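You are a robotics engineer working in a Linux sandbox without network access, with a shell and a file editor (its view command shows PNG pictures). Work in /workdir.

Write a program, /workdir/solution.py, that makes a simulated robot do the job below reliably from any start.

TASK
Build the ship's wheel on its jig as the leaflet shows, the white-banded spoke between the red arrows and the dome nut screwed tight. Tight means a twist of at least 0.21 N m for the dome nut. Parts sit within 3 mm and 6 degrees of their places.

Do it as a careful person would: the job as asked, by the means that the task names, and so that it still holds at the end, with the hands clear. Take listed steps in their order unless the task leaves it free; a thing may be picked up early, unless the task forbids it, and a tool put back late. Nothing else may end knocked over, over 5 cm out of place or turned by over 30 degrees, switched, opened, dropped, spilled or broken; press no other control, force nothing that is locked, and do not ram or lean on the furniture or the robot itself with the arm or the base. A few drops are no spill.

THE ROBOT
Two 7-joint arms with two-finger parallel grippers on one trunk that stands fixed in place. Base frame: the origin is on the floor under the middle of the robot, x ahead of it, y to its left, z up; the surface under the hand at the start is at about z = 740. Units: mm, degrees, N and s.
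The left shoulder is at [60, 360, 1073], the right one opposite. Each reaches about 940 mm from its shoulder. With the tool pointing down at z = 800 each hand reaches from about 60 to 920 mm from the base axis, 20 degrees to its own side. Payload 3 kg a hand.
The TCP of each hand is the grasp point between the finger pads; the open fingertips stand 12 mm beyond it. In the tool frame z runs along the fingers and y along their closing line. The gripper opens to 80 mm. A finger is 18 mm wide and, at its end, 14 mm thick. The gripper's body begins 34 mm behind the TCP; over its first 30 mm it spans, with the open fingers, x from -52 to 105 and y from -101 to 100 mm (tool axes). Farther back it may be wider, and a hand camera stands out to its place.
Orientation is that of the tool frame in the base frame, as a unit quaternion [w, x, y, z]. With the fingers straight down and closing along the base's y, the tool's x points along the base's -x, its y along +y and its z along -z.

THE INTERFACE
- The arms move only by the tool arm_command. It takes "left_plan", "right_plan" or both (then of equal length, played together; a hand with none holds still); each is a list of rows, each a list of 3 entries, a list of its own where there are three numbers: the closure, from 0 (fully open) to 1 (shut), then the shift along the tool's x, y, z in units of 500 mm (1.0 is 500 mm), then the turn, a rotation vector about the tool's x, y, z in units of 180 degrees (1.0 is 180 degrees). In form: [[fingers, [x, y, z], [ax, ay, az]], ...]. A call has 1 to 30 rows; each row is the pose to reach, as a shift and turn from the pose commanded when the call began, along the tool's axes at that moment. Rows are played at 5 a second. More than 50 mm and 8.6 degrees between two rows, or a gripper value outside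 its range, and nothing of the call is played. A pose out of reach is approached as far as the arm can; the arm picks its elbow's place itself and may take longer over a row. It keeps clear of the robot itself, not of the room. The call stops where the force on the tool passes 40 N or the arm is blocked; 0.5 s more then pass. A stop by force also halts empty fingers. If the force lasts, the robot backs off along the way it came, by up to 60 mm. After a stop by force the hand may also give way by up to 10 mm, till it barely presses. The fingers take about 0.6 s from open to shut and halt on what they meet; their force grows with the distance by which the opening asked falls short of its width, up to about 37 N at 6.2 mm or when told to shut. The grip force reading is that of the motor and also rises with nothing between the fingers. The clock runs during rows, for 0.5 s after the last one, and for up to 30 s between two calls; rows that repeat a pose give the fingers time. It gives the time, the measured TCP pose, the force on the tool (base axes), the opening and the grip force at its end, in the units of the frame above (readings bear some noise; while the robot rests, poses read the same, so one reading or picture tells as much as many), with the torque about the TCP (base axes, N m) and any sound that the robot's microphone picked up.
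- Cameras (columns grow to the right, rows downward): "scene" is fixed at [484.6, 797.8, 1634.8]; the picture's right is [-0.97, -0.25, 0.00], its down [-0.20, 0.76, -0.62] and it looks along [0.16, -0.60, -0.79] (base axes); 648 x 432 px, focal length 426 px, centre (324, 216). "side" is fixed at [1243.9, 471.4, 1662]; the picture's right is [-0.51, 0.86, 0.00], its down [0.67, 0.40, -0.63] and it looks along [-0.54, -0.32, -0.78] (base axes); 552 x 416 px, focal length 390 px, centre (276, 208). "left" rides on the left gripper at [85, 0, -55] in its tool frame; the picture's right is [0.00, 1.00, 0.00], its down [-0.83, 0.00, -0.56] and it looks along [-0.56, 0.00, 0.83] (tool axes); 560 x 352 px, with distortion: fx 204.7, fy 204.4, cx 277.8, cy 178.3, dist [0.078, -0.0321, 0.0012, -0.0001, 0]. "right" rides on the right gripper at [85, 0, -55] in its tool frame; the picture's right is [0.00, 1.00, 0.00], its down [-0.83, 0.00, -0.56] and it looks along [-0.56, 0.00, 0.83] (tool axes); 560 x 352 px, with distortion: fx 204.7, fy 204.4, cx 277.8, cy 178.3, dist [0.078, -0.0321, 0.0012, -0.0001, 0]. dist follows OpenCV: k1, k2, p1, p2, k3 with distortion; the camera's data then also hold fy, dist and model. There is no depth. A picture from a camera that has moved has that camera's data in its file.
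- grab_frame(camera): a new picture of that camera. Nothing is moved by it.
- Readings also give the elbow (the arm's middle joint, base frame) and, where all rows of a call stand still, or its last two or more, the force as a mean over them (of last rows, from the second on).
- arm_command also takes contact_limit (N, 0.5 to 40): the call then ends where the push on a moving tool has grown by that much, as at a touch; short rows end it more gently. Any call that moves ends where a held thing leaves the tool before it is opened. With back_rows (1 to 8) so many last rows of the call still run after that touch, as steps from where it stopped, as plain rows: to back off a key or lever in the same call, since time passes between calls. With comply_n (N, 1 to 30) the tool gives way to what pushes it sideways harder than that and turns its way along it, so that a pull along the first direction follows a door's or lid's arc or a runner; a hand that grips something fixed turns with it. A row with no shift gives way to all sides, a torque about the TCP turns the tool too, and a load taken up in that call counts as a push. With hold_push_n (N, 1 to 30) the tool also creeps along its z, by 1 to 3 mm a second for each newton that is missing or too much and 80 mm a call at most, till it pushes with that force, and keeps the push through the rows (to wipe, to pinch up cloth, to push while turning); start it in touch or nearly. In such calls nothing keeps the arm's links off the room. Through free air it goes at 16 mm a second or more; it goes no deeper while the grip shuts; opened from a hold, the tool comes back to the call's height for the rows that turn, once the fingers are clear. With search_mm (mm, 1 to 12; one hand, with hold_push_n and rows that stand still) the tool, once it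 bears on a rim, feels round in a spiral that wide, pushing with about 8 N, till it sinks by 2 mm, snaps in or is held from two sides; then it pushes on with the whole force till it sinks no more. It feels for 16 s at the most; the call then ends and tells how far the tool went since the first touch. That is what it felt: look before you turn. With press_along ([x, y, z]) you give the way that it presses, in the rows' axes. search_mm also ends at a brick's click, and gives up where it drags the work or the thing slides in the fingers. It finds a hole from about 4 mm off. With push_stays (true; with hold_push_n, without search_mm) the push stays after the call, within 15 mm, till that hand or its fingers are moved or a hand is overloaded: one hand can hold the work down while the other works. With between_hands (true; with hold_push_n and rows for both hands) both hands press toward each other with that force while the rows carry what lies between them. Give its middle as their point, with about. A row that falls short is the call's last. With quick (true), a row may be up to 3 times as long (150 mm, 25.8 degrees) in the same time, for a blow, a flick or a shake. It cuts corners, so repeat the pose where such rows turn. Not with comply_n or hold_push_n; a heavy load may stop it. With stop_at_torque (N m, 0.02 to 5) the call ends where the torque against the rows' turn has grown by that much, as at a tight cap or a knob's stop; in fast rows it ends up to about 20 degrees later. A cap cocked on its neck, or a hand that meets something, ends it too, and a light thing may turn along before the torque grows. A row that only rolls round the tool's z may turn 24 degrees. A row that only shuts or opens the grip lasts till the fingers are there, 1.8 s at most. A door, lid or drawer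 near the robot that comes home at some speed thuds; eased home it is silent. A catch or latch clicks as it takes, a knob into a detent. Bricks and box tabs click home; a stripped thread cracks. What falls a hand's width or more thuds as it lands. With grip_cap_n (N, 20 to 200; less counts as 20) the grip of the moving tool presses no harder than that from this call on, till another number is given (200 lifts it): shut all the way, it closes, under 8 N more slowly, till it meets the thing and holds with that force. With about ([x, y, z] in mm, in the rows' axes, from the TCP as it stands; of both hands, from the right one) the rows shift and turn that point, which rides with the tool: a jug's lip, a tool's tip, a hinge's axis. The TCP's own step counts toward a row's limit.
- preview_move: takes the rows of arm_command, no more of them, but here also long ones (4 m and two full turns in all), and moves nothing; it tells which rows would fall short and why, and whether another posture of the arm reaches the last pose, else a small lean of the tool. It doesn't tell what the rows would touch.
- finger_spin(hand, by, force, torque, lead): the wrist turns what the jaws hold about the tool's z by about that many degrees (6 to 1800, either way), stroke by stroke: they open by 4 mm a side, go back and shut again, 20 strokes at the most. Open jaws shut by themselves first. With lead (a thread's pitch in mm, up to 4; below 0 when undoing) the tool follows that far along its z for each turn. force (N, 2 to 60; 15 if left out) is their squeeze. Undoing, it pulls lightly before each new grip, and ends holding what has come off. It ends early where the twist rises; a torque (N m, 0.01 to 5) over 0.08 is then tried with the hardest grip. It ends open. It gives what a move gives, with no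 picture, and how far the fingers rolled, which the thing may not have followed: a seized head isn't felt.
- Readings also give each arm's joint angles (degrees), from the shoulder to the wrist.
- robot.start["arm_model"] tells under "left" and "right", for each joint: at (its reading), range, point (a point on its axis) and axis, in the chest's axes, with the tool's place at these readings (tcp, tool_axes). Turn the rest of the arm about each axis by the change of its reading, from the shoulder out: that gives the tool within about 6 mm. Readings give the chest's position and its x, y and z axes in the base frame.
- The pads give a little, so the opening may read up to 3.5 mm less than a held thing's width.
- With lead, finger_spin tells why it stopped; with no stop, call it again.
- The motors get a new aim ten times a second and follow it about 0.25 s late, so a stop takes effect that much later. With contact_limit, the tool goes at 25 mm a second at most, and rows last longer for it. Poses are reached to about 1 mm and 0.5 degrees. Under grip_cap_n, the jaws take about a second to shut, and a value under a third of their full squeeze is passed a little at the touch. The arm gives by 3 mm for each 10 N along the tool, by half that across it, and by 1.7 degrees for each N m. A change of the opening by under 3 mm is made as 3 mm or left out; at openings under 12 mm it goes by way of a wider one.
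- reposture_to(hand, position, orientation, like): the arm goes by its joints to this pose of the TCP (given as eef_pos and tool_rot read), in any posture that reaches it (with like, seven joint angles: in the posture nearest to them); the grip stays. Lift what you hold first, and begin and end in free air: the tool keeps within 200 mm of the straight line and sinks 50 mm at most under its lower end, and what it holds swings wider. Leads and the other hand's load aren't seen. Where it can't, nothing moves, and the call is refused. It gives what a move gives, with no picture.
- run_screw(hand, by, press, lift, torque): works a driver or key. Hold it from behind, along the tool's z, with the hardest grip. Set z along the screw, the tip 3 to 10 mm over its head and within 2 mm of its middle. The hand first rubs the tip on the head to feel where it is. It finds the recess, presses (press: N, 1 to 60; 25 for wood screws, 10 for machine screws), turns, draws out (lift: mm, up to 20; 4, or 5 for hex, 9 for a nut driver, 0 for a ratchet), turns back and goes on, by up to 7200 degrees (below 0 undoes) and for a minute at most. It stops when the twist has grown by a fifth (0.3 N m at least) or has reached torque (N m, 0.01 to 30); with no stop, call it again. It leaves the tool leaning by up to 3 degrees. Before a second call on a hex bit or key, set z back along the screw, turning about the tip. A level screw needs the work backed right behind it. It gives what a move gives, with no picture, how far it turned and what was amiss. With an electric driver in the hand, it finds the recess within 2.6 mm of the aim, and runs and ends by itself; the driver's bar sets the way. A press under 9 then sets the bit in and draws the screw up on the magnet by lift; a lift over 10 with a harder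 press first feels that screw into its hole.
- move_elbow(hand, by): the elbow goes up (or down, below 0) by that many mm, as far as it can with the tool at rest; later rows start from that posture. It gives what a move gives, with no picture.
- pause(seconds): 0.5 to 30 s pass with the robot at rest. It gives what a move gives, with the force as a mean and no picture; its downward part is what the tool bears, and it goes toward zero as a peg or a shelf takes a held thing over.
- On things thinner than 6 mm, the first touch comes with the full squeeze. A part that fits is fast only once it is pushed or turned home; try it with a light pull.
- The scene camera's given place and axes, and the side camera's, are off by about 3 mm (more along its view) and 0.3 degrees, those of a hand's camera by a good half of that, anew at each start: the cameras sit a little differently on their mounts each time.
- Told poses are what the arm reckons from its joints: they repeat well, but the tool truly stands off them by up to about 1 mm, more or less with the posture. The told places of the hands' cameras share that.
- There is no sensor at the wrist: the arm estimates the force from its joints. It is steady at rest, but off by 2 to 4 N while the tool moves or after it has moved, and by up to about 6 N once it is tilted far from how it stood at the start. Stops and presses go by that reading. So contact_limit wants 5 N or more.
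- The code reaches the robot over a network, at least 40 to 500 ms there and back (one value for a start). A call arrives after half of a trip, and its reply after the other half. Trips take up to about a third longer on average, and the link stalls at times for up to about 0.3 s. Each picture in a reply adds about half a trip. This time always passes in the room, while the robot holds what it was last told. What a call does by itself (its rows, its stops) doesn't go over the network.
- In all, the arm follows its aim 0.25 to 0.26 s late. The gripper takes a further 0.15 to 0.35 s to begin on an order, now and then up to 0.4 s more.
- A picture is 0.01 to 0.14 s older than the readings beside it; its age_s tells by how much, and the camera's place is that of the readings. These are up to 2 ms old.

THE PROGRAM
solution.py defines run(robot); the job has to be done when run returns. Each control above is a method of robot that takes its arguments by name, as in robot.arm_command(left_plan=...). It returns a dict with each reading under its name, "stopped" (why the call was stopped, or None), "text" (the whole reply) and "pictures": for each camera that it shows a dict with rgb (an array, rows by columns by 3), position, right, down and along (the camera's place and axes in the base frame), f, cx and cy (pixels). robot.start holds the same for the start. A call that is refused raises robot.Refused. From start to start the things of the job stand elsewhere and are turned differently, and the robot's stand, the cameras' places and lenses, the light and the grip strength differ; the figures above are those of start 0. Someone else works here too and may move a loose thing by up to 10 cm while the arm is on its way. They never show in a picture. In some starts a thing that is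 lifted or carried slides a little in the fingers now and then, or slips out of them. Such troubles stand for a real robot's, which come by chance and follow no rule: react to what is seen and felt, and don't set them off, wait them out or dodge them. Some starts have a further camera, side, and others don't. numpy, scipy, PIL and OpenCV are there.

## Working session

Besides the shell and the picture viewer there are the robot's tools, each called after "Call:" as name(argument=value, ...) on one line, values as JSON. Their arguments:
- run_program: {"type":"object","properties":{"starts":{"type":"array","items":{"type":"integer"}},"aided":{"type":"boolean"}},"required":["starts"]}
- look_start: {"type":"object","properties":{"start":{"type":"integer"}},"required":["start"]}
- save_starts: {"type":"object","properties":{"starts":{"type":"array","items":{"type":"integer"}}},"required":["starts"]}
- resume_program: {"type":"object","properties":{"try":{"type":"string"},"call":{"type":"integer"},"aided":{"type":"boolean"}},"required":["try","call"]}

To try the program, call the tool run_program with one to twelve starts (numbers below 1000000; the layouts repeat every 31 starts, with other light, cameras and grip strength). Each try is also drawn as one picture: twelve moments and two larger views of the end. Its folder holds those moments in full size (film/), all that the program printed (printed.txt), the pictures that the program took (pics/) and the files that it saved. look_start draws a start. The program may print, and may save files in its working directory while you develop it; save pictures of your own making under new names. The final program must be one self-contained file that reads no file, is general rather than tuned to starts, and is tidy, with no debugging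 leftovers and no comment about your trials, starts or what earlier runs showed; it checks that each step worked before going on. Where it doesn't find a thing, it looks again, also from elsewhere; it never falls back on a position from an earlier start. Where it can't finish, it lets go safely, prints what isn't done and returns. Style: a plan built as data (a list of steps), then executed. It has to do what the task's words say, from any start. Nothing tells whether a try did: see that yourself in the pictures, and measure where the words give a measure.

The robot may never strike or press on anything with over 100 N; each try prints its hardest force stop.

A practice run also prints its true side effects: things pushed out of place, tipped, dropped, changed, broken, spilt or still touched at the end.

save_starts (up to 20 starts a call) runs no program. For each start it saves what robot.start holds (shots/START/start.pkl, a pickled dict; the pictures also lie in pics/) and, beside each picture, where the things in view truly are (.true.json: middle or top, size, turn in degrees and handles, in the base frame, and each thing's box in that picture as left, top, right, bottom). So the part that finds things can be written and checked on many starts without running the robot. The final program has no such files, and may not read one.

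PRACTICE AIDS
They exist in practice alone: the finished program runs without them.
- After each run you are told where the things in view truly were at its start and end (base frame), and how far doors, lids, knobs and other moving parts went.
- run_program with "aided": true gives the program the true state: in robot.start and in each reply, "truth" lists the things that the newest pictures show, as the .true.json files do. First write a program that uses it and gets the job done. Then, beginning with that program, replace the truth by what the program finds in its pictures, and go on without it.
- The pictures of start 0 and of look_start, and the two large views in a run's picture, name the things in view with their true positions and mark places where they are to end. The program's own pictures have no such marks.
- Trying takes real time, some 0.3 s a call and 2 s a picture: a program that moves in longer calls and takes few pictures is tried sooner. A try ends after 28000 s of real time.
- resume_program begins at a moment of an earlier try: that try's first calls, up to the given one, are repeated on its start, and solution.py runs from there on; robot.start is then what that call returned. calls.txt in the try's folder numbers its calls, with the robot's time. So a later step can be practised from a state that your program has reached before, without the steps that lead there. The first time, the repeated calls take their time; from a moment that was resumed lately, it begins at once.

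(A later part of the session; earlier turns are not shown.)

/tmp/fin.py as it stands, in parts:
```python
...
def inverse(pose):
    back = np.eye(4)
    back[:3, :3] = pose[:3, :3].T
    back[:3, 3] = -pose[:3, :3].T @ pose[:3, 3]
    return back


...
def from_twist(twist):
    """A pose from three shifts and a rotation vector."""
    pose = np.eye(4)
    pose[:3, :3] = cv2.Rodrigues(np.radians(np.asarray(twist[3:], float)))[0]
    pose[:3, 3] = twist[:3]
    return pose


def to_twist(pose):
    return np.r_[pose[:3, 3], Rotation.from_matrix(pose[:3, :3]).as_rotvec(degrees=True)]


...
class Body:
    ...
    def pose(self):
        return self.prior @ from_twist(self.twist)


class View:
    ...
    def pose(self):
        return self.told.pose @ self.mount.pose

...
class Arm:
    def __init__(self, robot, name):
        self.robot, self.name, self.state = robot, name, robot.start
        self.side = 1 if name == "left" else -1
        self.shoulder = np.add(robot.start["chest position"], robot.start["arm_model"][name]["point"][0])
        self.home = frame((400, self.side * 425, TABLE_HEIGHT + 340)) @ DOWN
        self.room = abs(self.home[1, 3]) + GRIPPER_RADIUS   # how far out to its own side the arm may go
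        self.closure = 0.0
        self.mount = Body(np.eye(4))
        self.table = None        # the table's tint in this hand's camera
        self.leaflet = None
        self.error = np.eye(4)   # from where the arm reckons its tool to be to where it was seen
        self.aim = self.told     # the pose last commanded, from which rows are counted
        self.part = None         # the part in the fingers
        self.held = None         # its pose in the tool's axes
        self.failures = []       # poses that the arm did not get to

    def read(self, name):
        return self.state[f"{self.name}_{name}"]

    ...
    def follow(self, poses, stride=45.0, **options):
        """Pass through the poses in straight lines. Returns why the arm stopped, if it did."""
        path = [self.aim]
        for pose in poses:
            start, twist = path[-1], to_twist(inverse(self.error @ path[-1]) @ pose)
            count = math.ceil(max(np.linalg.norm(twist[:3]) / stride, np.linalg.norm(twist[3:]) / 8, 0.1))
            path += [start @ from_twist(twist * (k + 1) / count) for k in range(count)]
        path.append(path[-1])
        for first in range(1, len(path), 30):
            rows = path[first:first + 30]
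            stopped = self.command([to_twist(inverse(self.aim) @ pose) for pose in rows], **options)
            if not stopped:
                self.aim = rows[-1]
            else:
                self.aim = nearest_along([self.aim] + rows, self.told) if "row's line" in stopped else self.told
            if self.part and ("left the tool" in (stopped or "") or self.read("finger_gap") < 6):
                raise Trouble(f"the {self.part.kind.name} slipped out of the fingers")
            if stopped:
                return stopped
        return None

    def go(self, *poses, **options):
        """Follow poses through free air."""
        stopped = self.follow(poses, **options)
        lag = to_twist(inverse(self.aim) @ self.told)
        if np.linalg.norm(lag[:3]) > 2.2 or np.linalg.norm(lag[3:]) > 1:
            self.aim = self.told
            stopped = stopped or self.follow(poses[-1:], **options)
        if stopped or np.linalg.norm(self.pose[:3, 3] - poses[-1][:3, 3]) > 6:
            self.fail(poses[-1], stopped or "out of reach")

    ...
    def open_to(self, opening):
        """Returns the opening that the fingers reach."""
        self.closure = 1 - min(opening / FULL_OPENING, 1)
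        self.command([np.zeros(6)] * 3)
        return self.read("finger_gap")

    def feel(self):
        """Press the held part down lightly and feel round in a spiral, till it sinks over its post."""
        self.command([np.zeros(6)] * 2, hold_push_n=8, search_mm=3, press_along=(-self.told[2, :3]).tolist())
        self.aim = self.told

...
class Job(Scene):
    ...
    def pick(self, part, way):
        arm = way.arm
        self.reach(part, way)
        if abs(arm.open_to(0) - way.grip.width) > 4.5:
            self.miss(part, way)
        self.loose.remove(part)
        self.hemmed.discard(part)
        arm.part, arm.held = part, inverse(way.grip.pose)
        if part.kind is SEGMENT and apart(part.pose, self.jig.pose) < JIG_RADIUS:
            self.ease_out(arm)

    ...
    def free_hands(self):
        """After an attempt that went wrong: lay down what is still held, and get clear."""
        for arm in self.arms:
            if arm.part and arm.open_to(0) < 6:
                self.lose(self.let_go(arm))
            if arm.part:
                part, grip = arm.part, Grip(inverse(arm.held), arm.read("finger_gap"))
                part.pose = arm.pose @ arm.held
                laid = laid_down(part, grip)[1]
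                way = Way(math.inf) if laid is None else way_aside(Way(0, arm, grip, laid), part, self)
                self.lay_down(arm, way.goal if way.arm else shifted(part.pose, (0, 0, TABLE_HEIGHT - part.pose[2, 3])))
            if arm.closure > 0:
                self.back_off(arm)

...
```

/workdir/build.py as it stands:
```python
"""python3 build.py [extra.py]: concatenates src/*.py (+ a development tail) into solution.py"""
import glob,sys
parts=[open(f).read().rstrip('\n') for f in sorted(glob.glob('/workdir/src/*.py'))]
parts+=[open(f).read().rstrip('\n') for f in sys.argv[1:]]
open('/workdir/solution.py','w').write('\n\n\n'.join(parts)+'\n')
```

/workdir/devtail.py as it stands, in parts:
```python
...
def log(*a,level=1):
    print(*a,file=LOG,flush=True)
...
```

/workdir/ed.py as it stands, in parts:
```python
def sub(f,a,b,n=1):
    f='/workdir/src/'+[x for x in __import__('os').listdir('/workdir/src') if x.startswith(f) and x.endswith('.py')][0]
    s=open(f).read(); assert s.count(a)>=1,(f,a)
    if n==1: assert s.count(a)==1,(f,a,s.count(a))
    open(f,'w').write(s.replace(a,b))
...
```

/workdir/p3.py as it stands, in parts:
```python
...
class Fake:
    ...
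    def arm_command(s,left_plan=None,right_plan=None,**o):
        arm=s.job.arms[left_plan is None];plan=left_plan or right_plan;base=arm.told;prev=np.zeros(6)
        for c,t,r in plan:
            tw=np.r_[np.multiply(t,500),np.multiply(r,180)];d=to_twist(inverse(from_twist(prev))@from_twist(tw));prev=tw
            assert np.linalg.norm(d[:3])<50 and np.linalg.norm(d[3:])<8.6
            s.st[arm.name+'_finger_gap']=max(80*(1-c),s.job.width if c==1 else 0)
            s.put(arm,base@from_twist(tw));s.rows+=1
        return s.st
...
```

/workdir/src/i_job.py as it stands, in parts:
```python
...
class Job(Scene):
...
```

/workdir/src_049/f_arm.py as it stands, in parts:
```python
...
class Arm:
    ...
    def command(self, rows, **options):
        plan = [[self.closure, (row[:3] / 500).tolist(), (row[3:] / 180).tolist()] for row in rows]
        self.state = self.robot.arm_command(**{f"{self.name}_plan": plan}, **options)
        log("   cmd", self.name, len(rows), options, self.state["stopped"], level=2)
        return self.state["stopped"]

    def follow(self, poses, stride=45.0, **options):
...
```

Call:
run_program(starts=[666,667,668,669,670,671,672,673,674])

```text
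start 666: the program ran to its end; ended at 1054 s after 432 calls; force stops 0; side effects: none; picture: runs/055_start666/film.png
truly, at the start (base frame, mm): wheel hub middle [796.0, -208.0, 758.0], turned -104.0 degrees; wheel spoke middle [780.0, 364.0, 751.0], turned 90.0 degrees; rim segment middle [553.0, -166.0, 750.0], turned 2.0 degrees; wheel spoke middle [643.0, 357.0, 751.0], turned -89.0 degrees; rim segment middle [608.0, -348.0, 750.0], turned -39.0 degrees; king spoke middle [685.0, 346.0, 751.0], turned 89.0 degrees; rim segment middle [624.0, -224.0, 750.0], turned -3.0 degrees; wheel spoke middle [897.0, 320.0, 751.0], turned 104.0 degrees; rim segment middle [588.0, -451.0, 750.0], turned 63.0 degrees; wheel spoke middle [545.0, 347.0, 751.0], turned -86.0 degrees; rim segment middle [706.0, -246.0, 750.0], turned 9.0 degrees; wheel spoke middle [729.0, 310.0, 751.0], turned -93.0 degrees; rim segment middle [731.0, -444.0, 750.0], turned 105.0 degrees; wheel spoke middle [824.0, 293.0, 751.0], turned 91.0 degrees; rim segment middle [918.0, -301.0, 750.0], turned -91.0 degrees; wheel spoke middle [597.0, 352.0, 751.0], turned 91.0 degrees
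truly, at the end (base frame, mm): wheel hub middle [735.0, 20.0, 770.0], turned -90.0 degrees; wheel spoke middle [808.0, 93.0, 763.0], turned 45.0 degrees; rim segment middle [780.0, 128.0, 762.0], turned 68.0 degrees; wheel spoke middle [631.0, 19.0, 763.0], turned -180.0 degrees; rim segment middle [779.0, -88.0, 762.0], turned -67.0 degrees; king spoke middle [839.0, 20.0, 763.0], turned 0.0 degrees; rim segment middle [843.0, 65.0, 762.0], turned 23.0 degrees; wheel spoke middle [808.0, -53.0, 763.0], turned -45.0 degrees; rim segment middle [626.0, -26.0, 762.0], turned -157.0 degrees; wheel spoke middle [734.0, -84.0, 763.0], turned -90.0 degrees; rim segment middle [689.0, -88.0, 762.0], turned -113.0 degrees; wheel spoke middle [661.0, -53.0, 763.0], turned -135.0 degrees; rim segment middle [626.0, 64.0, 762.0], turned 157.0 degrees; wheel spoke middle [662.0, 93.0, 763.0], turned 135.0 degrees; rim segment middle [843.0, -25.0, 762.0], turned -23.0 degrees; wheel spoke middle [735.0, 123.0, 763.0], turned 90.0 degrees

start 667: the program ran to its end; ended at 947 s after 416 calls; force stops 0; side effects: none; picture: runs/055_start667/film.png
truly, at the start (base frame, mm): wheel hub middle [857.0, -29.0, 758.0], turned 0.0 degrees; wheel spoke middle [730.0, 471.0, 751.0], turned 95.0 degrees; rim segment middle [513.0, -147.0, 750.0], turned 1.0 degrees; wheel spoke middle [593.0, 436.0, 751.0], turned -90.0 degrees; rim segment middle [484.0, -266.0, 750.0], turned -2.0 degrees; king spoke middle [631.0, 484.0, 751.0], turned 90.0 degrees; rim segment middle [571.0, -131.0, 750.0], turned 15.0 degrees; wheel spoke middle [853.0, 382.0, 751.0], turned 95.0 degrees; rim segment middle [557.0, -252.0, 750.0], turned -22.0 degrees; wheel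 spoke middle [488.0, 417.0, 751.0], turned -88.0 degrees; rim segment middle [646.0, -108.0, 750.0], turned 9.0 degrees; wheel spoke middle [681.0, 428.0, 751.0], turned -91.0 degrees; rim segment middle [640.0, -260.0, 750.0], turned 3.0 degrees; wheel spoke middle [798.0, 460.0, 751.0], turned -89.0 degrees; rim segment middle [766.0, -388.0, 750.0], turned 124.0 degrees; wheel spoke middle [543.0, 439.0, 751.0], turned 96.0 degrees
truly, at the end (base frame, mm): wheel hub middle [685.0, 120.0, 770.0], turned 0.0 degrees; wheel spoke middle [758.0, 194.0, 763.0], turned 45.0 degrees; rim segment middle [792.0, 76.0, 762.0], turned -22.0 degrees; wheel spoke middle [581.0, 120.0, 763.0], turned -180.0 degrees; rim segment middle [640.0, 228.0, 762.0], turned 113.0 degrees; king spoke middle [788.0, 120.0, 763.0], turned 0.0 degrees; rim segment middle [729.0, 229.0, 762.0], turned 68.0 degrees; wheel spoke middle [612.0, 193.0, 763.0], turned 135.0 degrees; rim segment middle [729.0, 11.0, 762.0], turned -68.0 degrees; wheel spoke middle [758.0, 47.0, 763.0], turned -45.0 degrees; rim segment middle [793.0, 166.0, 762.0], turned 23.0 degrees; wheel spoke middle [611.0, 47.0, 763.0], turned -135.0 degrees; rim segment middle [639.0, 12.0, 762.0], turned -113.0 degrees; wheel spoke middle [685.0, 17.0, 763.0], turned -90.0 degrees; rim segment middle [576.0, 75.0, 762.0], turned -158.0 degrees; wheel spoke middle [685.0, 224.0, 763.0], turned 90.0 degrees

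start 668: the program ran to its end; ended at 947 s after 416 calls; force stops 0; side effects: none; picture: runs/055_start668/film.png
truly, at the start (base frame, mm): wheel hub middle [726.0, -98.0, 758.0], turned 4.0 degrees; wheel spoke middle [680.0, 492.0, 751.0], turned 91.0 degrees; rim segment middle [453.0, -122.0, 750.0], turned 27.0 degrees; wheel spoke middle [547.0, 380.0, 751.0], turned -89.0 degrees; rim segment middle [550.0, -334.0, 750.0], turned 83.0 degrees; king spoke middle [594.0, 451.0, 751.0], turned 88.0 degrees; rim segment middle [519.0, -86.0, 750.0], turned 3.0 degrees; wheel spoke middle [775.0, 466.0, 751.0], turned 95.0 degrees; rim segment middle [644.0, -264.0, 750.0], turned -84.0 degrees; wheel spoke middle [453.0, 368.0, 751.0], turned -93.0 degrees; rim segment middle [586.0, -144.0, 750.0], turned -4.0 degrees; wheel spoke middle [635.0, 394.0, 751.0], turned -89.0 degrees; rim segment middle [879.0, -151.0, 750.0], turned -105.0 degrees; wheel spoke middle [725.0, 435.0, 751.0], turned -90.0 degrees; rim segment middle [646.0, -172.0, 750.0], turned 1.0 degrees; wheel spoke middle [502.0, 457.0, 751.0], turned 87.0 degrees
truly, at the end (base frame, mm): wheel hub middle [635.0, 120.0, 770.0], turned 0.0 degrees; wheel spoke middle [708.0, 46.0, 763.0], turned -45.0 degrees; rim segment middle [679.0, 227.0, 762.0], turned 68.0 degrees; wheel spoke middle [635.0, 16.0, 763.0], turned -90.0 degrees; rim segment middle [526.0, 164.0, 762.0], turned 157.0 degrees; king spoke middle [738.0, 120.0, 763.0], turned 0.0 degrees; rim segment middle [590.0, 227.0, 762.0], turned 113.0 degrees; wheel spoke middle [635.0, 222.0, 763.0], turned 91.0 degrees; rim segment middle [679.0, 11.0, 762.0], turned -68.0 degrees; wheel spoke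 middle [562.0, 192.0, 763.0], turned 135.0 degrees; rim segment middle [743.0, 75.0, 762.0], turned -22.0 degrees; wheel spoke middle [531.0, 119.0, 763.0], turned -180.0 degrees; rim segment middle [590.0, 11.0, 762.0], turned -112.0 degrees; wheel spoke middle [561.0, 46.0, 763.0], turned -135.0 degrees; rim segment middle [743.0, 164.0, 762.0], turned 22.0 degrees; wheel spoke middle [709.0, 193.0, 763.0], turned 45.0 degrees

start 669: the program ran to its end; ended at 1143 s after 463 calls; force stops 0; side effects: none; picture: runs/055_start669/film.png
truly, at the start (base frame, mm): wheel hub middle [839.0, -88.0, 758.0], turned -162.0 degrees; wheel spoke middle [732.0, 474.0, 751.0], turned 90.0 degrees; rim segment middle [492.0, -123.0, 750.0], turned 3.0 degrees; wheel spoke middle [591.0, 449.0, 751.0], turned -90.0 degrees; rim segment middle [502.0, -311.0, 750.0], turned 15.0 degrees; king spoke middle [638.0, 468.0, 751.0], turned 92.0 degrees; rim segment middle [550.0, -120.0, 750.0], turned -5.0 degrees; wheel spoke middle [879.0, 375.0, 751.0], turned 85.0 degrees; rim segment middle [573.0, -293.0, 750.0], turned 4.0 degrees; wheel spoke middle [495.0, 426.0, 751.0], turned -89.0 degrees; rim segment middle [878.0, -286.0, 750.0], turned 172.0 degrees; wheel spoke middle [690.0, 432.0, 751.0], turned -91.0 degrees; rim segment middle [629.0, -225.0, 750.0], turned -12.0 degrees; wheel spoke middle [803.0, 352.0, 751.0], turned -84.0 degrees; rim segment middle [696.0, -101.0, 750.0], turned 54.0 degrees; wheel spoke middle [541.0, 428.0, 751.0], turned 94.0 degrees
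truly, at the end (base frame, mm): wheel hub middle [685.0, 120.0, 770.0], turned -180.0 degrees; wheel spoke middle [758.0, 193.0, 763.0], turned 45.0 degrees; rim segment middle [729.0, 227.0, 762.0], turned 68.0 degrees; wheel spoke middle [611.0, 47.0, 763.0], turned -135.0 degrees; rim segment middle [576.0, 164.0, 762.0], turned 158.0 degrees; king spoke middle [788.0, 120.0, 763.0], turned 0.0 degrees; rim segment middle [793.0, 165.0, 762.0], turned 22.0 degrees; wheel spoke middle [612.0, 193.0, 763.0], turned 135.0 degrees; rim segment middle [577.0, 75.0, 762.0], turned -158.0 degrees; wheel spoke middle [758.0, 47.0, 763.0], turned -45.0 degrees; rim segment middle [793.0, 75.0, 762.0], turned -23.0 degrees; wheel spoke middle [581.0, 120.0, 763.0], turned -180.0 degrees; rim segment middle [729.0, 11.0, 762.0], turned -67.0 degrees; wheel spoke middle [684.0, 16.0, 763.0], turned -90.0 degrees; rim segment middle [640.0, 227.0, 762.0], turned 113.0 degrees; wheel spoke middle [684.0, 223.0, 763.0], turned 90.0 degrees
seat the segment at 67.5 degrees: the segment slipped out of the fingers

start 670: the program ran to its end; ended at 932 s after 434 calls; force stops 0; side effects: none; picture: runs/055_start670/film.png
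truly, at the start (base frame, mm): wheel hub middle [610.0, -167.0, 758.0], turned -14.0 degrees; wheel spoke middle [531.0, 342.0, 751.0], turned 93.0 degrees; rim segment middle [316.0, -227.0, 750.0], turned 4.0 degrees; wheel spoke middle [396.0, 331.0, 751.0], turned -93.0 degrees; rim segment middle [350.0, -347.0, 750.0], turned -134.0 degrees; king spoke middle [439.0, 364.0, 751.0], turned 90.0 degrees; rim segment middle [371.0, -249.0, 750.0], turned -6.0 degrees; wheel spoke middle [616.0, 319.0, 751.0], turned 91.0 degrees; rim segment middle [432.0, -498.0, 750.0], turned 31.0 degrees; wheel spoke middle [302.0, 282.0, 751.0], turned -85.0 degrees; rim segment middle [432.0, -214.0, 750.0], turned -11.0 degrees; wheel spoke middle [481.0, 350.0, 751.0], turned -88.0 degrees; rim segment middle [441.0, -336.0, 750.0], turned 3.0 degrees; wheel spoke middle [576.0, 346.0, 751.0], turned -90.0 degrees; rim segment middle [507.0, -217.0, 750.0], turned 21.0 degrees; wheel spoke middle [348.0, 364.0, 751.0], turned 90.0 degrees
truly, at the end (base frame, mm): wheel hub middle [485.0, 20.0, 770.0], turned 0.0 degrees; wheel spoke middle [486.0, 123.0, 763.0], turned 90.0 degrees; rim segment middle [530.0, -89.0, 762.0], turned -68.0 degrees; wheel spoke middle [559.0, 93.0, 763.0], turned 45.0 degrees; rim segment middle [440.0, -88.0, 762.0], turned -113.0 degrees; king spoke middle [588.0, 20.0, 763.0], turned 0.0 degrees; rim segment middle [593.0, 64.0, 762.0], turned 22.0 degrees; wheel spoke middle [558.0, -54.0, 763.0], turned -45.0 degrees; rim segment middle [376.0, 64.0, 762.0], turned 158.0 degrees; wheel spoke middle [485.0, -83.0, 763.0], turned -90.0 degrees; rim segment middle [593.0, -25.0, 762.0], turned -22.0 degrees; wheel spoke middle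 [382.0, 19.0, 763.0], turned -180.0 degrees; rim segment middle [377.0, -25.0, 762.0], turned -157.0 degrees; wheel spoke middle [412.0, -53.0, 763.0], turned -135.0 degrees; rim segment middle [530.0, 127.0, 762.0], turned 67.0 degrees; wheel spoke middle [412.0, 93.0, 763.0], turned 135.0 degrees
seat the spoke at 45 degrees: the spoke is no longer where it was

start 671: the program ran to its end; ended at 968 s after 444 calls; force stops 0; side effects: none; picture: runs/055_start671/film.png
truly, at the start (base frame, mm): wheel hub middle [723.0, -161.0, 758.0], turned 178.0 degrees; wheel spoke middle [677.0, 370.0, 751.0], turned 91.0 degrees; rim segment middle [448.0, -139.0, 750.0], turned 2.0 degrees; wheel spoke middle [541.0, 380.0, 751.0], turned -90.0 degrees; rim segment middle [563.0, -442.0, 750.0], turned 67.0 degrees; king spoke middle [589.0, 414.0, 751.0], turned 90.0 degrees; rim segment middle [452.0, -426.0, 750.0], turned 15.0 degrees; wheel spoke middle [825.0, 341.0, 751.0], turned -103.0 degrees; rim segment middle [471.0, -272.0, 750.0], turned -104.0 degrees; wheel spoke middle [445.0, 363.0, 751.0], turned -85.0 degrees; rim segment middle [822.0, -55.0, 750.0], turned -180.0 degrees; wheel spoke middle [635.0, 374.0, 751.0], turned -89.0 degrees; rim segment middle [571.0, -294.0, 750.0], turned 30.0 degrees; wheel spoke middle [749.0, 351.0, 751.0], turned -94.0 degrees; rim segment middle [606.0, -175.0, 750.0], turned -153.0 degrees; wheel spoke middle [497.0, 430.0, 751.0], turned 86.0 degrees
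truly, at the end (base frame, mm): wheel hub middle [635.0, 70.0, 770.0], turned -180.0 degrees; wheel spoke middle [562.0, 143.0, 763.0], turned 135.0 degrees; rim segment middle [743.0, 115.0, 762.0], turned 23.0 degrees; wheel spoke middle [708.0, 143.0, 763.0], turned 45.0 degrees; rim segment middle [527.0, 114.0, 762.0], turned 158.0 degrees; king spoke middle [739.0, 70.0, 763.0], turned 0.0 degrees; rim segment middle [591.0, -39.0, 762.0], turned -113.0 degrees; wheel spoke middle [532.0, 69.0, 763.0], turned -180.0 degrees; rim segment middle [527.0, 24.0, 762.0], turned -157.0 degrees; wheel spoke middle [636.0, -34.0, 763.0], turned -90.0 degrees; rim segment middle [743.0, 26.0, 762.0], turned -22.0 degrees; wheel spoke middle [708.0, -3.0, 763.0], turned -45.0 degrees; rim segment middle [591.0, 178.0, 762.0], turned 112.0 degrees; wheel spoke middle [562.0, -3.0, 763.0], turned -135.0 degrees; rim segment middle [680.0, 178.0, 762.0], turned 67.0 degrees; wheel spoke middle [635.0, 173.0, 763.0], turned 90.0 degrees
seat the spoke at 225 degrees: the fingers did not get hold of the spoke

start 672: the program ran to its end; ended at 1108 s after 490 calls; force stops 0; side effects: none; picture: runs/055_start672/film.png
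truly, at the start (base frame, mm): wheel hub middle [773.0, -139.0, 758.0], turned 116.0 degrees; wheel spoke middle [681.0, 341.0, 751.0], turned 90.0 degrees; rim segment middle [434.0, 117.0, 750.0], turned -164.0 degrees; wheel spoke middle [538.0, 403.0, 751.0], turned -88.0 degrees; rim segment middle [514.0, -330.0, 750.0], turned -72.0 degrees; king spoke middle [591.0, 419.0, 751.0], turned 87.0 degrees; rim segment middle [520.0, -120.0, 750.0], turned -6.0 degrees; wheel spoke middle [773.0, 450.0, 751.0], turned 96.0 degrees; rim segment middle [594.0, -427.0, 750.0], turned 118.0 degrees; wheel spoke middle [431.0, 386.0, 751.0], turned -88.0 degrees; rim segment middle [577.0, -190.0, 750.0], turned -3.0 degrees; wheel spoke middle [634.0, 386.0, 751.0], turned -90.0 degrees; rim segment middle [698.0, -340.0, 750.0], turned -31.0 degrees; wheel spoke middle [725.0, 386.0, 751.0], turned -90.0 degrees; rim segment middle [653.0, -161.0, 750.0], turned -30.0 degrees; wheel spoke middle [490.0, 392.0, 751.0], turned 89.0 degrees
truly, at the end (base frame, mm): wheel hub middle [635.0, 70.0, 770.0], turned 180.0 degrees; wheel spoke middle [708.0, 144.0, 763.0], turned 45.0 degrees; rim segment middle [590.0, 178.0, 762.0], turned 112.0 degrees; wheel spoke middle [532.0, 70.0, 763.0], turned -180.0 degrees; rim segment middle [680.0, -38.0, 762.0], turned -68.0 degrees; king spoke middle [739.0, 71.0, 763.0], turned 0.0 degrees; rim segment middle [743.0, 116.0, 762.0], turned 22.0 degrees; wheel spoke middle [634.0, 173.0, 763.0], turned 90.0 degrees; rim segment middle [527.0, 116.0, 762.0], turned 158.0 degrees; wheel spoke middle [635.0, -32.0, 763.0], turned -90.0 degrees; rim segment middle [679.0, 179.0, 762.0], turned 68.0 degrees; wheel spoke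 middle [561.0, -3.0, 763.0], turned -135.0 degrees; rim segment middle [590.0, -38.0, 762.0], turned -111.0 degrees; wheel spoke middle [707.0, -3.0, 763.0], turned -45.0 degrees; rim segment middle [743.0, 26.0, 762.0], turned -23.0 degrees; wheel spoke middle [562.0, 144.0, 763.0], turned 135.0 degrees
seat the hub: the hub slipped out of the fingers
seat the spoke at 45 degrees: the spoke slipped out of the fingers
seat the segment at 157.5 degrees: the segment slipped out of the fingers

start 673: the program ran to its end; ended at 157 s after 96 calls; force stops 23, the hardest at 64 N; side effects: none; picture: runs/055_start673/film.png
truly, at the start (base frame, mm): wheel hub middle [912.0, -220.0, 758.0], turned -104.0 degrees; wheel spoke middle [781.0, 373.0, 751.0], turned 86.0 degrees; rim segment middle [590.0, -402.0, 750.0], turned -102.0 degrees; wheel spoke middle [638.0, 346.0, 751.0], turned -88.0 degrees; rim segment middle [779.0, -144.0, 750.0], turned -177.0 degrees; king spoke middle [687.0, 369.0, 751.0], turned 87.0 degrees; rim segment middle [514.0, -319.0, 750.0], turned 13.0 degrees; wheel spoke middle [881.0, 341.0, 751.0], turned 90.0 degrees; rim segment middle [584.0, -289.0, 750.0], turned 1.0 degrees; wheel spoke middle [550.0, 368.0, 751.0], turned -86.0 degrees; rim segment middle [586.0, -176.0, 750.0], turned -163.0 degrees; wheel spoke middle [735.0, 398.0, 751.0], turned -90.0 degrees; rim segment middle [685.0, -359.0, 750.0], turned 10.0 degrees; wheel spoke middle [836.0, 359.0, 751.0], turned -91.0 degrees; rim segment middle [673.0, -165.0, 750.0], turned -49.0 degrees; wheel spoke middle [598.0, 414.0, 751.0], turned 90.0 degrees
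truly, at the end (base frame, mm): wheel hub middle [735.0, 70.0, 770.0], turned -90.0 degrees; wheel spoke middle [781.0, 373.0, 751.0], turned 86.0 degrees; rim segment middle [590.0, -402.0, 750.0], turned -102.0 degrees; wheel spoke middle [638.0, 346.0, 751.0], turned -88.0 degrees; rim segment middle [779.0, -144.0, 750.0], turned -177.0 degrees; king spoke middle [687.0, 369.0, 751.0], turned 87.0 degrees; rim segment middle [514.0, -319.0, 750.0], turned 13.0 degrees; wheel spoke middle [881.0, 341.0, 751.0], turned 90.0 degrees; rim segment middle [584.0, -289.0, 750.0], turned 1.0 degrees; wheel spoke middle [550.0, 368.0, 751.0], turned -86.0 degrees; rim segment middle [586.0, -176.0, 750.0], turned -163.0 degrees; wheel spoke middle [735.0, 398.0, 751.0], turned -90.0 degrees; rim segment middle [685.0, -359.0, 750.0], turned 10.0 degrees; wheel spoke middle [836.0, 359.0, 751.0], turned -91.0 degrees; rim segment middle [673.0, -165.0, 750.0], turned -49.0 degrees; wheel spoke middle [598.0, 414.0, 751.0], turned 90.0 degrees
d pose is now the measured one
seat the hub: the right arm fell short: stopped in row 3 (right hand): the force on the tool passed its limit at 54 N (the readings are from after the stop); the commanded pose is now the measured one
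seat the hub: the right arm fell short: stopped in row 3 (right hand): the force on the tool passed its limit at 46 N (the readings are from after the stop); the commanded pose is now the measured one
seat the hub: the right arm fell short: stopped in row 2 (right hand): the force on the tool passed its limit at 63 N (the readings are from after the stop); the commanded pose is now the measured one
seat the hub: the right arm fell short: stopped in row 2 (right hand): the force on the tool passed its limit at 50 N (the readings are from after the stop); the commanded pose is now the measured one
clearing the hands: the right arm fell short: stopped in row 2 (right hand): the force on the tool passed its limit at 45 N (the readings are from after the stop); the commanded pose is now the measured one
clearing the hands: the right arm fell short: stopped in row 2 (right hand): the force on the tool passed its limit at 46 N (the readings are from after the stop); the commanded pose is now the measured one
clearing the hands: the right arm fell short: stopped in row 2 (right hand): the force on the tool passed its limit at 53 N (the readings are from after the stop); the commanded pose is now the measured one
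clearing the hands: the right arm fell short: stopped in row 3 (right hand): the force on the tool passed its limit at 62 N (the readings are from after the stop); the commanded pose is now the measured one
not done: seat the hub
not done: seat the white-banded spoke at 0 degrees
not done: seat the spoke at 90 degrees
not done: seat the spoke at 180 degrees
not done: seat the spoke at 270 degrees
not done: seat the spoke at 45 degrees
not done: seat the spoke at 135 degrees
not done: seat the spoke at 225 degrees
not done: seat the spoke at 315 degrees
not done: seat the segment at 22.5 degrees
not done: seat the segment at 112.5 degrees
not done: seat the segment at 202.5 degrees
not done: seat the segment at 292.5 degrees
not done: seat the segment at 67.5 degrees
not done: seat the segment at 157.5 degrees
not done: seat the segment at 247.5 degrees
not done: seat the segment at 337.5 degrees
not done: check the wheel
not done: seat the cap
not done: start the dome nut
not done: tighten the dome nut
not done: check the wheel

start 674: the program ran to its end; ended at 941 s after 397 calls; force stops 0; side effects: none; picture: runs/055_start674/film.png
truly, at the start (base frame, mm): wheel hub middle [763.0, -102.0, 758.0], turned -98.0 degrees; wheel spoke middle [680.0, 464.0, 751.0], turned 90.0 degrees; rim segment middle [444.0, -137.0, 750.0], turned 10.0 degrees; wheel spoke middle [544.0, 399.0, 751.0], turned -95.0 degrees; rim segment middle [569.0, -256.0, 750.0], turned 143.0 degrees; king spoke middle [589.0, 464.0, 751.0], turned 90.0 degrees; rim segment middle [516.0, -129.0, 750.0], turned 8.0 degrees; wheel spoke middle [797.0, 417.0, 751.0], turned 80.0 degrees; rim segment middle [498.0, -338.0, 750.0], turned -80.0 degrees; wheel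 spoke middle [439.0, 379.0, 751.0], turned -96.0 degrees; rim segment middle [587.0, -114.0, 750.0], turned -7.0 degrees; wheel spoke middle [631.0, 414.0, 751.0], turned -93.0 degrees; rim segment middle [613.0, -383.0, 750.0], turned 153.0 degrees; wheel spoke middle [739.0, 441.0, 751.0], turned -87.0 degrees; rim segment middle [666.0, -100.0, 750.0], turned 3.0 degrees; wheel spoke middle [498.0, 464.0, 751.0], turned 90.0 degrees
truly, at the end (base frame, mm): wheel hub middle [635.0, 120.0, 770.0], turned -90.0 degrees; wheel spoke middle [635.0, 223.0, 763.0], turned 90.0 degrees; rim segment middle [680.0, 228.0, 762.0], turned 68.0 degrees; wheel spoke middle [532.0, 120.0, 763.0], turned -180.0 degrees; rim segment middle [527.0, 164.0, 762.0], turned 158.0 degrees; king spoke middle [739.0, 120.0, 763.0], turned 0.0 degrees; rim segment middle [590.0, 227.0, 762.0], turned 113.0 degrees; wheel spoke middle [708.0, 193.0, 763.0], turned 45.0 degrees; rim segment middle [679.0, 11.0, 762.0], turned -68.0 degrees; wheel spoke middle [562.0, 193.0, 763.0], turned 135.0 degrees; rim segment middle [744.0, 75.0, 762.0], turned -22.0 degrees; wheel spoke middle [562.0, 47.0, 763.0], turned -135.0 degrees; rim segment middle [527.0, 75.0, 762.0], turned -158.0 degrees; wheel spoke middle [635.0, 16.0, 763.0], turned -90.0 degrees; rim segment middle [743.0, 165.0, 762.0], turned 23.0 degrees; wheel spoke middle [708.0, 46.0, 763.0], turned -45.0 degrees
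```

```bash
cd /workdir && cut -c1-230 runs/055_start673/printed.txt | head -12; sed -n '50,75p' runs/055_start673/calls.txt | tr '\n' ';'; ls runs/055_start673/pics | grep png | tail -8; ls runs/055_start673/film
```

```text
seat the hub: the hub slipped out of the fingers
seat the hub: the right arm fell short: stopped in row 3 (right hand): the force on the tool passed its limit at 55 N (the readings are from after the stop); the commanded pose is now the measured one
seat the hub: the right arm fell short: stopped in row 3 (right hand): the force on the tool passed its limit at 44 N (the readings are from after the stop); the commanded pose is now the measured one
seat the hub: the right arm fell short: stopped in row 3 (right hand): the force on the tool passed its limit at 45 N (the readings are from after the stop); the commanded pose is now the measured one
seat the hub: the right arm fell short: stopped in row 3 (right hand): the force on the tool passed its limit at 45 N (the readings are from after the stop); the commanded pose is now the measured one
seat the hub: the right arm fell short: stopped in row 2 (right hand): the force on the tool passed its limit at 46 N (the readings are from after the stop); the commanded pose is now the measured one
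seat the hub: the right arm fell short: stopped in row 2 (right hand): the force on the tool passed its limit at 50 N (the readings are from after the stop); the commanded pose is now the measured one
seat the hub: the right arm fell short: stopped in row 2 (right hand): the force on the tool passed its limit at 44 N (the readings are from after the stop); the commanded pose is now the measured one
seat the hub: the right arm fell short: stopped in row 2 (right hand): the force on the tool passed its limit at 56 N (the readings are from after the stop); the commanded pose is now the measured one
seat the hub: the right arm fell short: stopped in row 2 (right hand): the force on the tool passed its limit at 46 N (the readings are from after the stop); the commanded pose is now the measured one
seat the hub: the right arm fell short: stopped in row 2 (right hand): the force on the tool passed its limit at 45 N (the readings are from after the stop); the commanded pose is now the measured one
seat the hub: the right arm fell short: stopped in row 2 (right hand): the force on the tool passed its limit at 44 N (the readings are from after the stop); the commanded pose is now the measured one
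50 94.4 s arm_command;51 95.7 s arm_command;52 97.3 s arm_command;53 98.7 s arm_command;54 100.3 s arm_command;55 101.5 s arm_command;56 103.1 s arm_command;57 104.4 s arm_command;58 105.7 s arm_command;59 107.0 s arm_command;60 108.3 s arm_command;61 109.6 s arm_command;62 110.8 s arm_command;63 112.1 s arm_command;64 113.5 s arm_command;65 114.7 s arm_command;66 116.1 s arm_command;67 117.4 s arm_command;68 118.7 s arm_command;69 120.1 s arm_command;70 121.5 s arm_command;71 122.7 s arm_command;72 124.0 s arm_command;73 125.5 s arm_command;74 126.8 s arm_command;75 128.1 s arm_command;034_right.png
037_right.png
039_right.png
042_right.png
044_right.png
048_right.png
056_right.png
060_right.png
00_0s.png
01_7s.png
02_20s.png
03_33s.png
04_49s.png
05_70s.png
06_90s.png
07_102s.png
08_113s.png
09_127s.png
10_143s.png
11_157s.png
```

View /workdir/runs/055_start673/film.png

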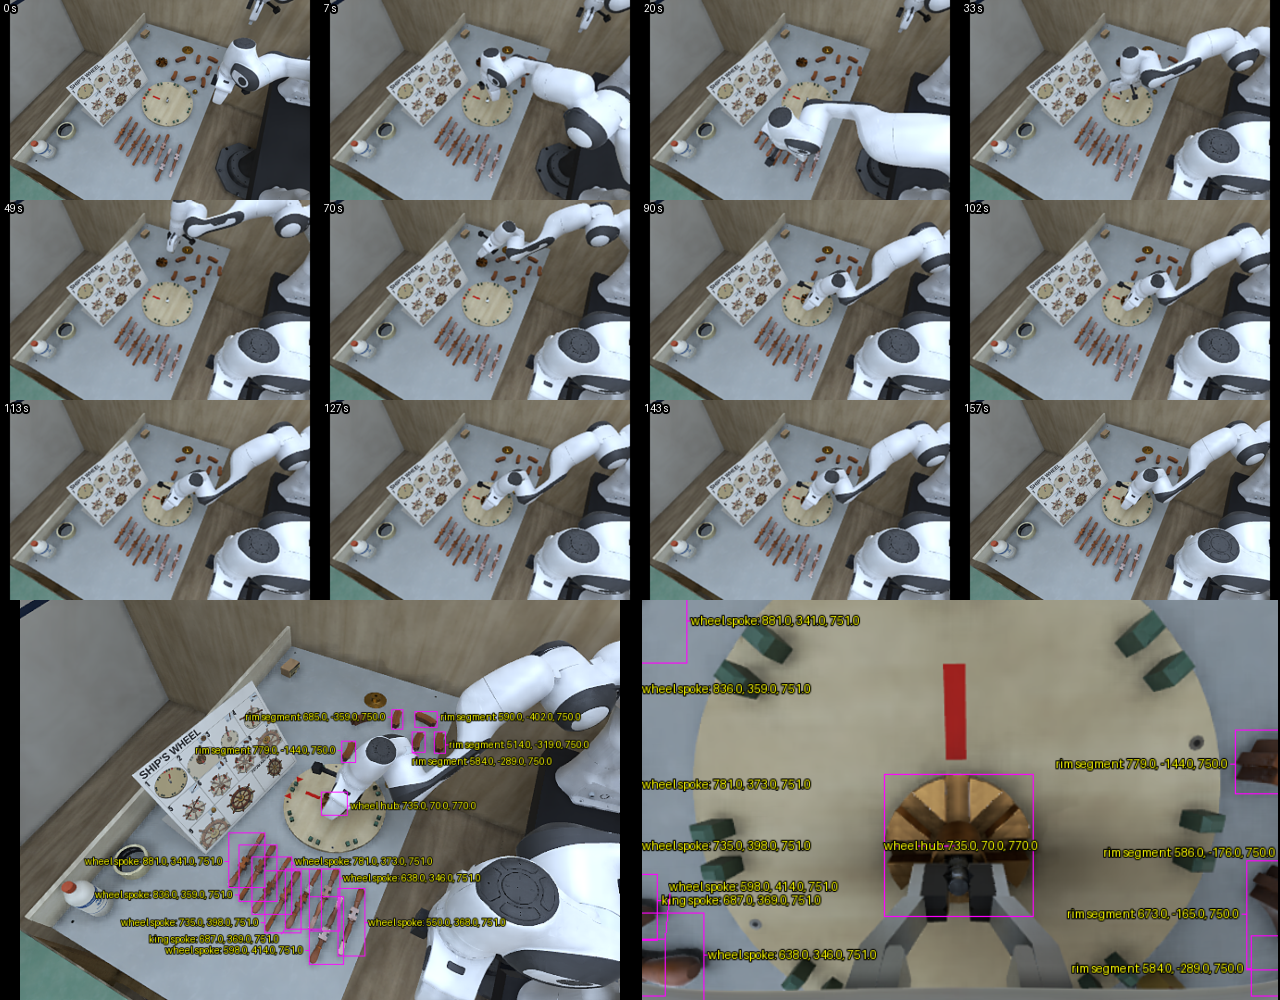

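```bash
cd /workdir && python3 - <<'EOF'
from ed import *
sub('f','''        self.held = None         # its pose in the tool's axes
''','''        self.held = None         # its pose in the tool's axes
        self.least_gap = 0.0     # fingers that shut farther have lost it, even if they meet something else
        self.slipped = False
        self.jams = 0            # moves in a row that were stopped on their way
''')
sub('f','''        log("   cmd", self.name, len(rows), options, self.state["stopped"], level=2)
''','''        log("   cmd", self.name, len(rows), options, self.state["stopped"], level=2)
        self.slipped |= "left the tool" in (self.state["stopped"] or "") or self.read("finger_gap") < self.least_gap
''')
sub('f','''            if self.part and ("left the tool" in (stopped or "") or self.read("finger_gap") < 6):
''','''            if self.part and self.slipped:
''')
sub('f','''        if stopped or np.linalg.norm(self.pose[:3, 3] - poses[-1][:3, 3]) > 6:
''','''        self.jams = self.jams + 1 if stopped else 0
        if stopped or np.linalg.norm(self.pose[:3, 3] - poses[-1][:3, 3]) > 6:
''')
sub('f','''    def feel(self):''','''    def hold(self, part, grip):
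        """Count the part as being in the fingers."""
        self.part, self.held, self.least_gap = part, inverse(grip.pose), max(grip.width / 2, 6)
        self.slipped = False

    def feel(self):''')
sub('i','''        arm.part, arm.held = part, inverse(way.grip.pose)
''','''        arm.hold(part, way.grip)
''')
sub('i','''        """After an attempt that went wrong: lay down what is still held, and get clear."""
        for arm in self.arms:
            if arm.part and arm.open_to(0) < 6:
''','''        """After an attempt that went wrong: lay down what is still held, let go of what is stuck, and get clear."""
        for arm in self.arms:
            if arm.part and (arm.slipped or arm.jams > 1 or arm.open_to(0) < arm.least_gap):
''')
EOF
sed -n '/def go(self/,/def fail/p' src/f_arm.py; python3 final.py /tmp/fin.py; python3 build.py devtail.py; grep -h -o "stopped in row [0-9]* ([a-z]* hand): [a-z ,]*left the tool[^;]*" runs/05[0-2]*/log.txt | sort | uniq -c | head -3
```

```text
    def go(self, *poses, **options):
        """Follow poses through free air."""
        stopped = self.follow(poses, **options)
        lag = to_twist(inverse(self.aim) @ self.told)
        if np.linalg.norm(lag[:3]) > 2.2 or np.linalg.norm(lag[3:]) > 1:
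            log("   lag", lag)
            self.aim = self.told
            stopped = stopped or self.follow(poses[-1:], **options)
        self.jams = self.jams + 1 if stopped else 0
        if stopped or np.linalg.norm(self.pose[:3, 3] - poses[-1][:3, 3]) > 6:
            self.fail(poses[-1], stopped or "out of reach")

    def fail(self, pose, why):
unused def run
2014 lines
      1 stopped in row 11 (right hand): the held thing left the tool
      1 stopped in row 2 (left hand): the held thing left the tool
      1 stopped in row 3 (left hand): the held thing left the tool
```

Call:
run_program(starts=[673])

```text
start 673: the program ran to its end; ended at 1309 s after 579 calls; force stops 0; side effects: none; picture: runs/056_start673/film.png
truly, at the start (base frame, mm): wheel hub middle [912.0, -220.0, 758.0], turned -104.0 degrees; wheel spoke middle [781.0, 373.0, 751.0], turned 86.0 degrees; rim segment middle [590.0, -402.0, 750.0], turned -102.0 degrees; wheel spoke middle [638.0, 346.0, 751.0], turned -88.0 degrees; rim segment middle [779.0, -144.0, 750.0], turned -177.0 degrees; king spoke middle [687.0, 369.0, 751.0], turned 87.0 degrees; rim segment middle [514.0, -319.0, 750.0], turned 13.0 degrees; wheel spoke middle [881.0, 341.0, 751.0], turned 90.0 degrees; rim segment middle [584.0, -289.0, 750.0], turned 1.0 degrees; wheel spoke middle [550.0, 368.0, 751.0], turned -86.0 degrees; rim segment middle [586.0, -176.0, 750.0], turned -163.0 degrees; wheel spoke middle [735.0, 398.0, 751.0], turned -90.0 degrees; rim segment middle [685.0, -359.0, 750.0], turned 10.0 degrees; wheel spoke middle [836.0, 359.0, 751.0], turned -91.0 degrees; rim segment middle [673.0, -165.0, 750.0], turned -49.0 degrees; wheel spoke middle [598.0, 414.0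, 751.0], turned 90.0 degrees
truly, at the end (base frame, mm): wheel hub middle [735.0, 70.0, 770.0], turned -90.0 degrees; wheel spoke middle [662.0, 143.0, 763.0], turned 135.0 degrees; rim segment middle [690.0, -38.0, 762.0], turned -112.0 degrees; wheel spoke middle [735.0, -34.0, 763.0], turned -90.0 degrees; rim segment middle [627.0, 24.0, 762.0], turned -157.0 degrees; king spoke middle [839.0, 70.0, 763.0], turned 0.0 degrees; rim segment middle [844.0, 115.0, 762.0], turned 22.0 degrees; wheel spoke middle [808.0, -3.0, 763.0], turned -45.0 degrees; rim segment middle [691.0, 178.0, 762.0], turned 112.0 degrees; wheel spoke middle [809.0, 143.0, 763.0], turned 45.0 degrees; rim segment middle [781.0, 178.0, 762.0], turned 68.0 degrees; wheel spoke middle [632.0, 70.0, 763.0], turned -180.0 degrees; rim segment middle [627.0, 114.0, 762.0], turned 158.0 degrees; wheel spoke middle [662.0, -4.0, 763.0], turned -135.0 degrees; rim segment middle [780.0, -38.0, 762.0], turned -67.0 degrees; wheel spoke middle [736.0, 173.0, 763.0], turned 90.0 degrees
seat the hub: the hub slipped out of the fingers
seat the white-banded spoke at 0 degrees: the fingers did not get hold of the white-banded spoke
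seat the spoke at 45 degrees: the spoke slipped out of the fingers
seat the spoke at 135 degrees: the spoke slipped out of the fingers
```

```bash
cd /workdir && ./R 056; grep -m1 -B7 -A12 "DROPPED hub" runs/056_start673/log.txt | sed -E 's/array//g; s/ +/ /g' | cut -c1-150; sed -n '/DROPPED hub/,/STEP seat the white/p' runs/056_start673/log.txt | grep -E "search|STEP|confirm" | cut -c1-150
```

```text
== 056_start673 |hub !SLIP + drop(r273,z20) ?hub(909,-208,740 t0 0.88) |s0 !fingers did not get hold of the white-banded  + ?whi(691,469,751 t0 0.84) |s45 !SLIP + drop(r243,z30) ?spo(727,321,756 t32 0.85) relayl29 + ?spo(682,319,751 t0 0.88) |s135 !SLIP + drop(r257,z43) ?spo(726,348,751 t0 0.88) |s225 relayr4 + ?dom(580,-99,740 t0 0.87) |s315 relayl62 + ?spo(759,358,751 t0 0.88) |g22.5 relayr45 + ?seg(540,-199,750 t0 0.92) |g67.5 B B B B |g337.5 relayr63 + ?seg(760,-278,750 t0 0.93) |nut F1.2 |check END []
 down None [-0.68 -0.18 0.1 -0.06 0.21 0.15] [0.3, 1.7, -1.3] 34.3
 cmd right 3 {} None
 gap 26.9 41.6
 path 16 [805, 805, 813, 813, 850, 850]
 cmd right 17 {} stopped in row 4 (right hand): the held thing left the tool; the commanded pose is now the measured one
TROUBLE the hub slipped out of the fingers
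STEP seat the hub
DROPPED hub [ 877.82 -163.31 772.6 -0.33 -0.45 78.11] jig [ 142.27 -233.09 20.6 ]
 cmd right 3 {} None
 cmd right 3 {} None
 swing right [ 0.26 -0.61 0. 0.04 -0.16 0.11] [14. 67. 0. 40. 0. 73. 75.] [15. 67. -3. 40. 2. 73. 75.] None
 look 17 right t 88.9
 sight 0.0 [0. 0. 0. 0. 0. 0.]
 swing right [ 0.32 -0.36 -0.4 -0.1 -0.06 0.11] [ 14. 67. 0. 40. 0. 73. -45.] [ 14. 67. -0. 39. 0. 73. -45.] None
 look 18 right t 92.9
 sight 0.88 [-0.21 0.69 1.04 0.09 -0.01 0.04]
 swing right [ 0.44 0.15 0.1 0. 0.11 -0.22] [ 14. 67. 0. 40. 0. 73. -165.] [ 12. 67. 3. 39. -3. 73. -164.] None
 look 19 right t 97.0
 sight 0.91 [-0.9 -0.19 0.73 -0.09 0.07 0.07]
 lie 0 [ 917.45 -207.89 744.08 -8.35 9.54 -33.17] 0.6386069
 search hub [ 877.82 -163.31] [ 909.3  -208.68  740.      0.      0.    -14.25] 0.88
 confirm [0.13 0.01 0.06 0.05 0.11 0.03] 0.91
STEP seat the white-banded spoke at 0 degrees
```

```bash
cd /workdir && cat > t_drop4.py <<'EOF'
import random
DROP_P={'hub':.7,'spoke':.3,'white-banded spoke':.5,'segment':.3,'cap':.9,'dome nut':.9}
_lower=Job.lower
_dropped=Counter()
def lower(self,arm,pose,stride=1.3):
    rng=random.Random(time.time())
    key=len(self.seated)
    if stride==1.3 and _dropped[key]<1 and rng.random()<DROP_P[arm.part.kind.name]:
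        _dropped[key]+=1
        share=rng.random()*.8
        now=arm.pose@arm.held
        _lower(self,arm,now@from_twist(share*to_twist(inverse(now)@pose)))
        log("FORCED",arm.part.kind.name,round(share,2))
        gap=arm.read("finger_gap")
        for c in (1-(gap+8)/80,1.0):
            arm.state=self.robot.arm_command(**{f"{arm.name}_plan":[[c,[0,0,0],[0,0,0]]]*3})
        log("NOTE gap",gap,arm.read("finger_gap"))
    return _lower(self,arm,pose,stride)
Job.lower=lower
EOF
python3 build.py devtail.py t_drop4.py; sed -n '/STEP seat the segment at 67.5/,/STEP seat the segment at 157.5/p' runs/056_start673/log.txt | grep -E "way|lower|held|refresh|confirm|sight" | sed -E 's/array//g; s/ +/ /g' | cut -c1-130 | head -40
```

```text
 way left 11 final [ 584.56 -175.92] lean 0 [ 69. 49. -27.] [ 73. 48. -188.]
 way left 11 final [ 584.02 -176.68] lean 0 [ 69. 49. -27.] [ 73. 48. -188.]
 sight 0.78 [-0.01 -0.28 0.68 -0.04 0.14 0.22]
 held [0.16 0.3 0.66 0.17 0.15 0.21] 0.84 [] 
 refresh spoke [-0.17 -0.13 -0.23] 0.81
 lower STOP [-0.34 -0.28 18.39 0.12 0.26 0.18] [1.3, -0.5, 2.1]
 sight 0.79 [ 0.2 -0.17 0.63 -0.01 0.13 0.22]
 held [ 0.28 0.59 -0.52 0.68 0.11 -0.15] 0.84 [] 
 refresh spoke [-0.15 -0.77 -0.03] 0.78
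 lower STOP [ 0.2 -0.37 18.91 0.07 0.34 -0.17] [0.0, 0.6, 1.9]
 sight 0.81 [ 0.23 -0.04 0.7 -0.01 0.14 0.2 ]
 held [ 0.08 -0.02 -0.1 -0. -0.14 -0. ] 0.85 [] 
 refresh spoke [-0.03 -0.12 0.13] 0.78
 lower STOP [ 0.76 0.59 18.34 0.07 0.2 -0.12] [-0.3, 1.0, 3.2]
 sight 0.79 [ 0.05 -0.1 0.54 -0.02 0.1 0.18]
 held [ 0.01 0.08 -0.07 0.14 -0.14 0.02] 0.84 [] 
 refresh spoke [ 0.25 -0.01 -0.03] 0.79
 lower STOP [ 0.46 -0.03 18.37 -0.25 0.04 -0.01] [0.1, 0.6, 1.7]
 sight 0.82 [-0.01 -0.14 0.84 -0.03 0.16 0.19]
 held [-0.11 -0.08 0.22 -0.07 0.21 -0. ] 0.83 [] 
 refresh spoke [-0.19 0.03 -0.02] 0.79
 lower [-0.04 0.41 0.14 0.09 0.04 0.11] [0.2, -0.2, 2.9]
 sight 0.82 [-0.12 -0.37 0.54 -0.18 0.11 0.18]
 confirm [-0.25 -0.73 -0.96 1.11 -0.52 0.38] 0.88
 refresh segment [-0.1 -0.65 -0.12] 0.88
 refresh spoke [ 0.37 -0.02 0.14] 0.87
 refresh spoke [ 0.12 -0.38 0.12] 0.85
```

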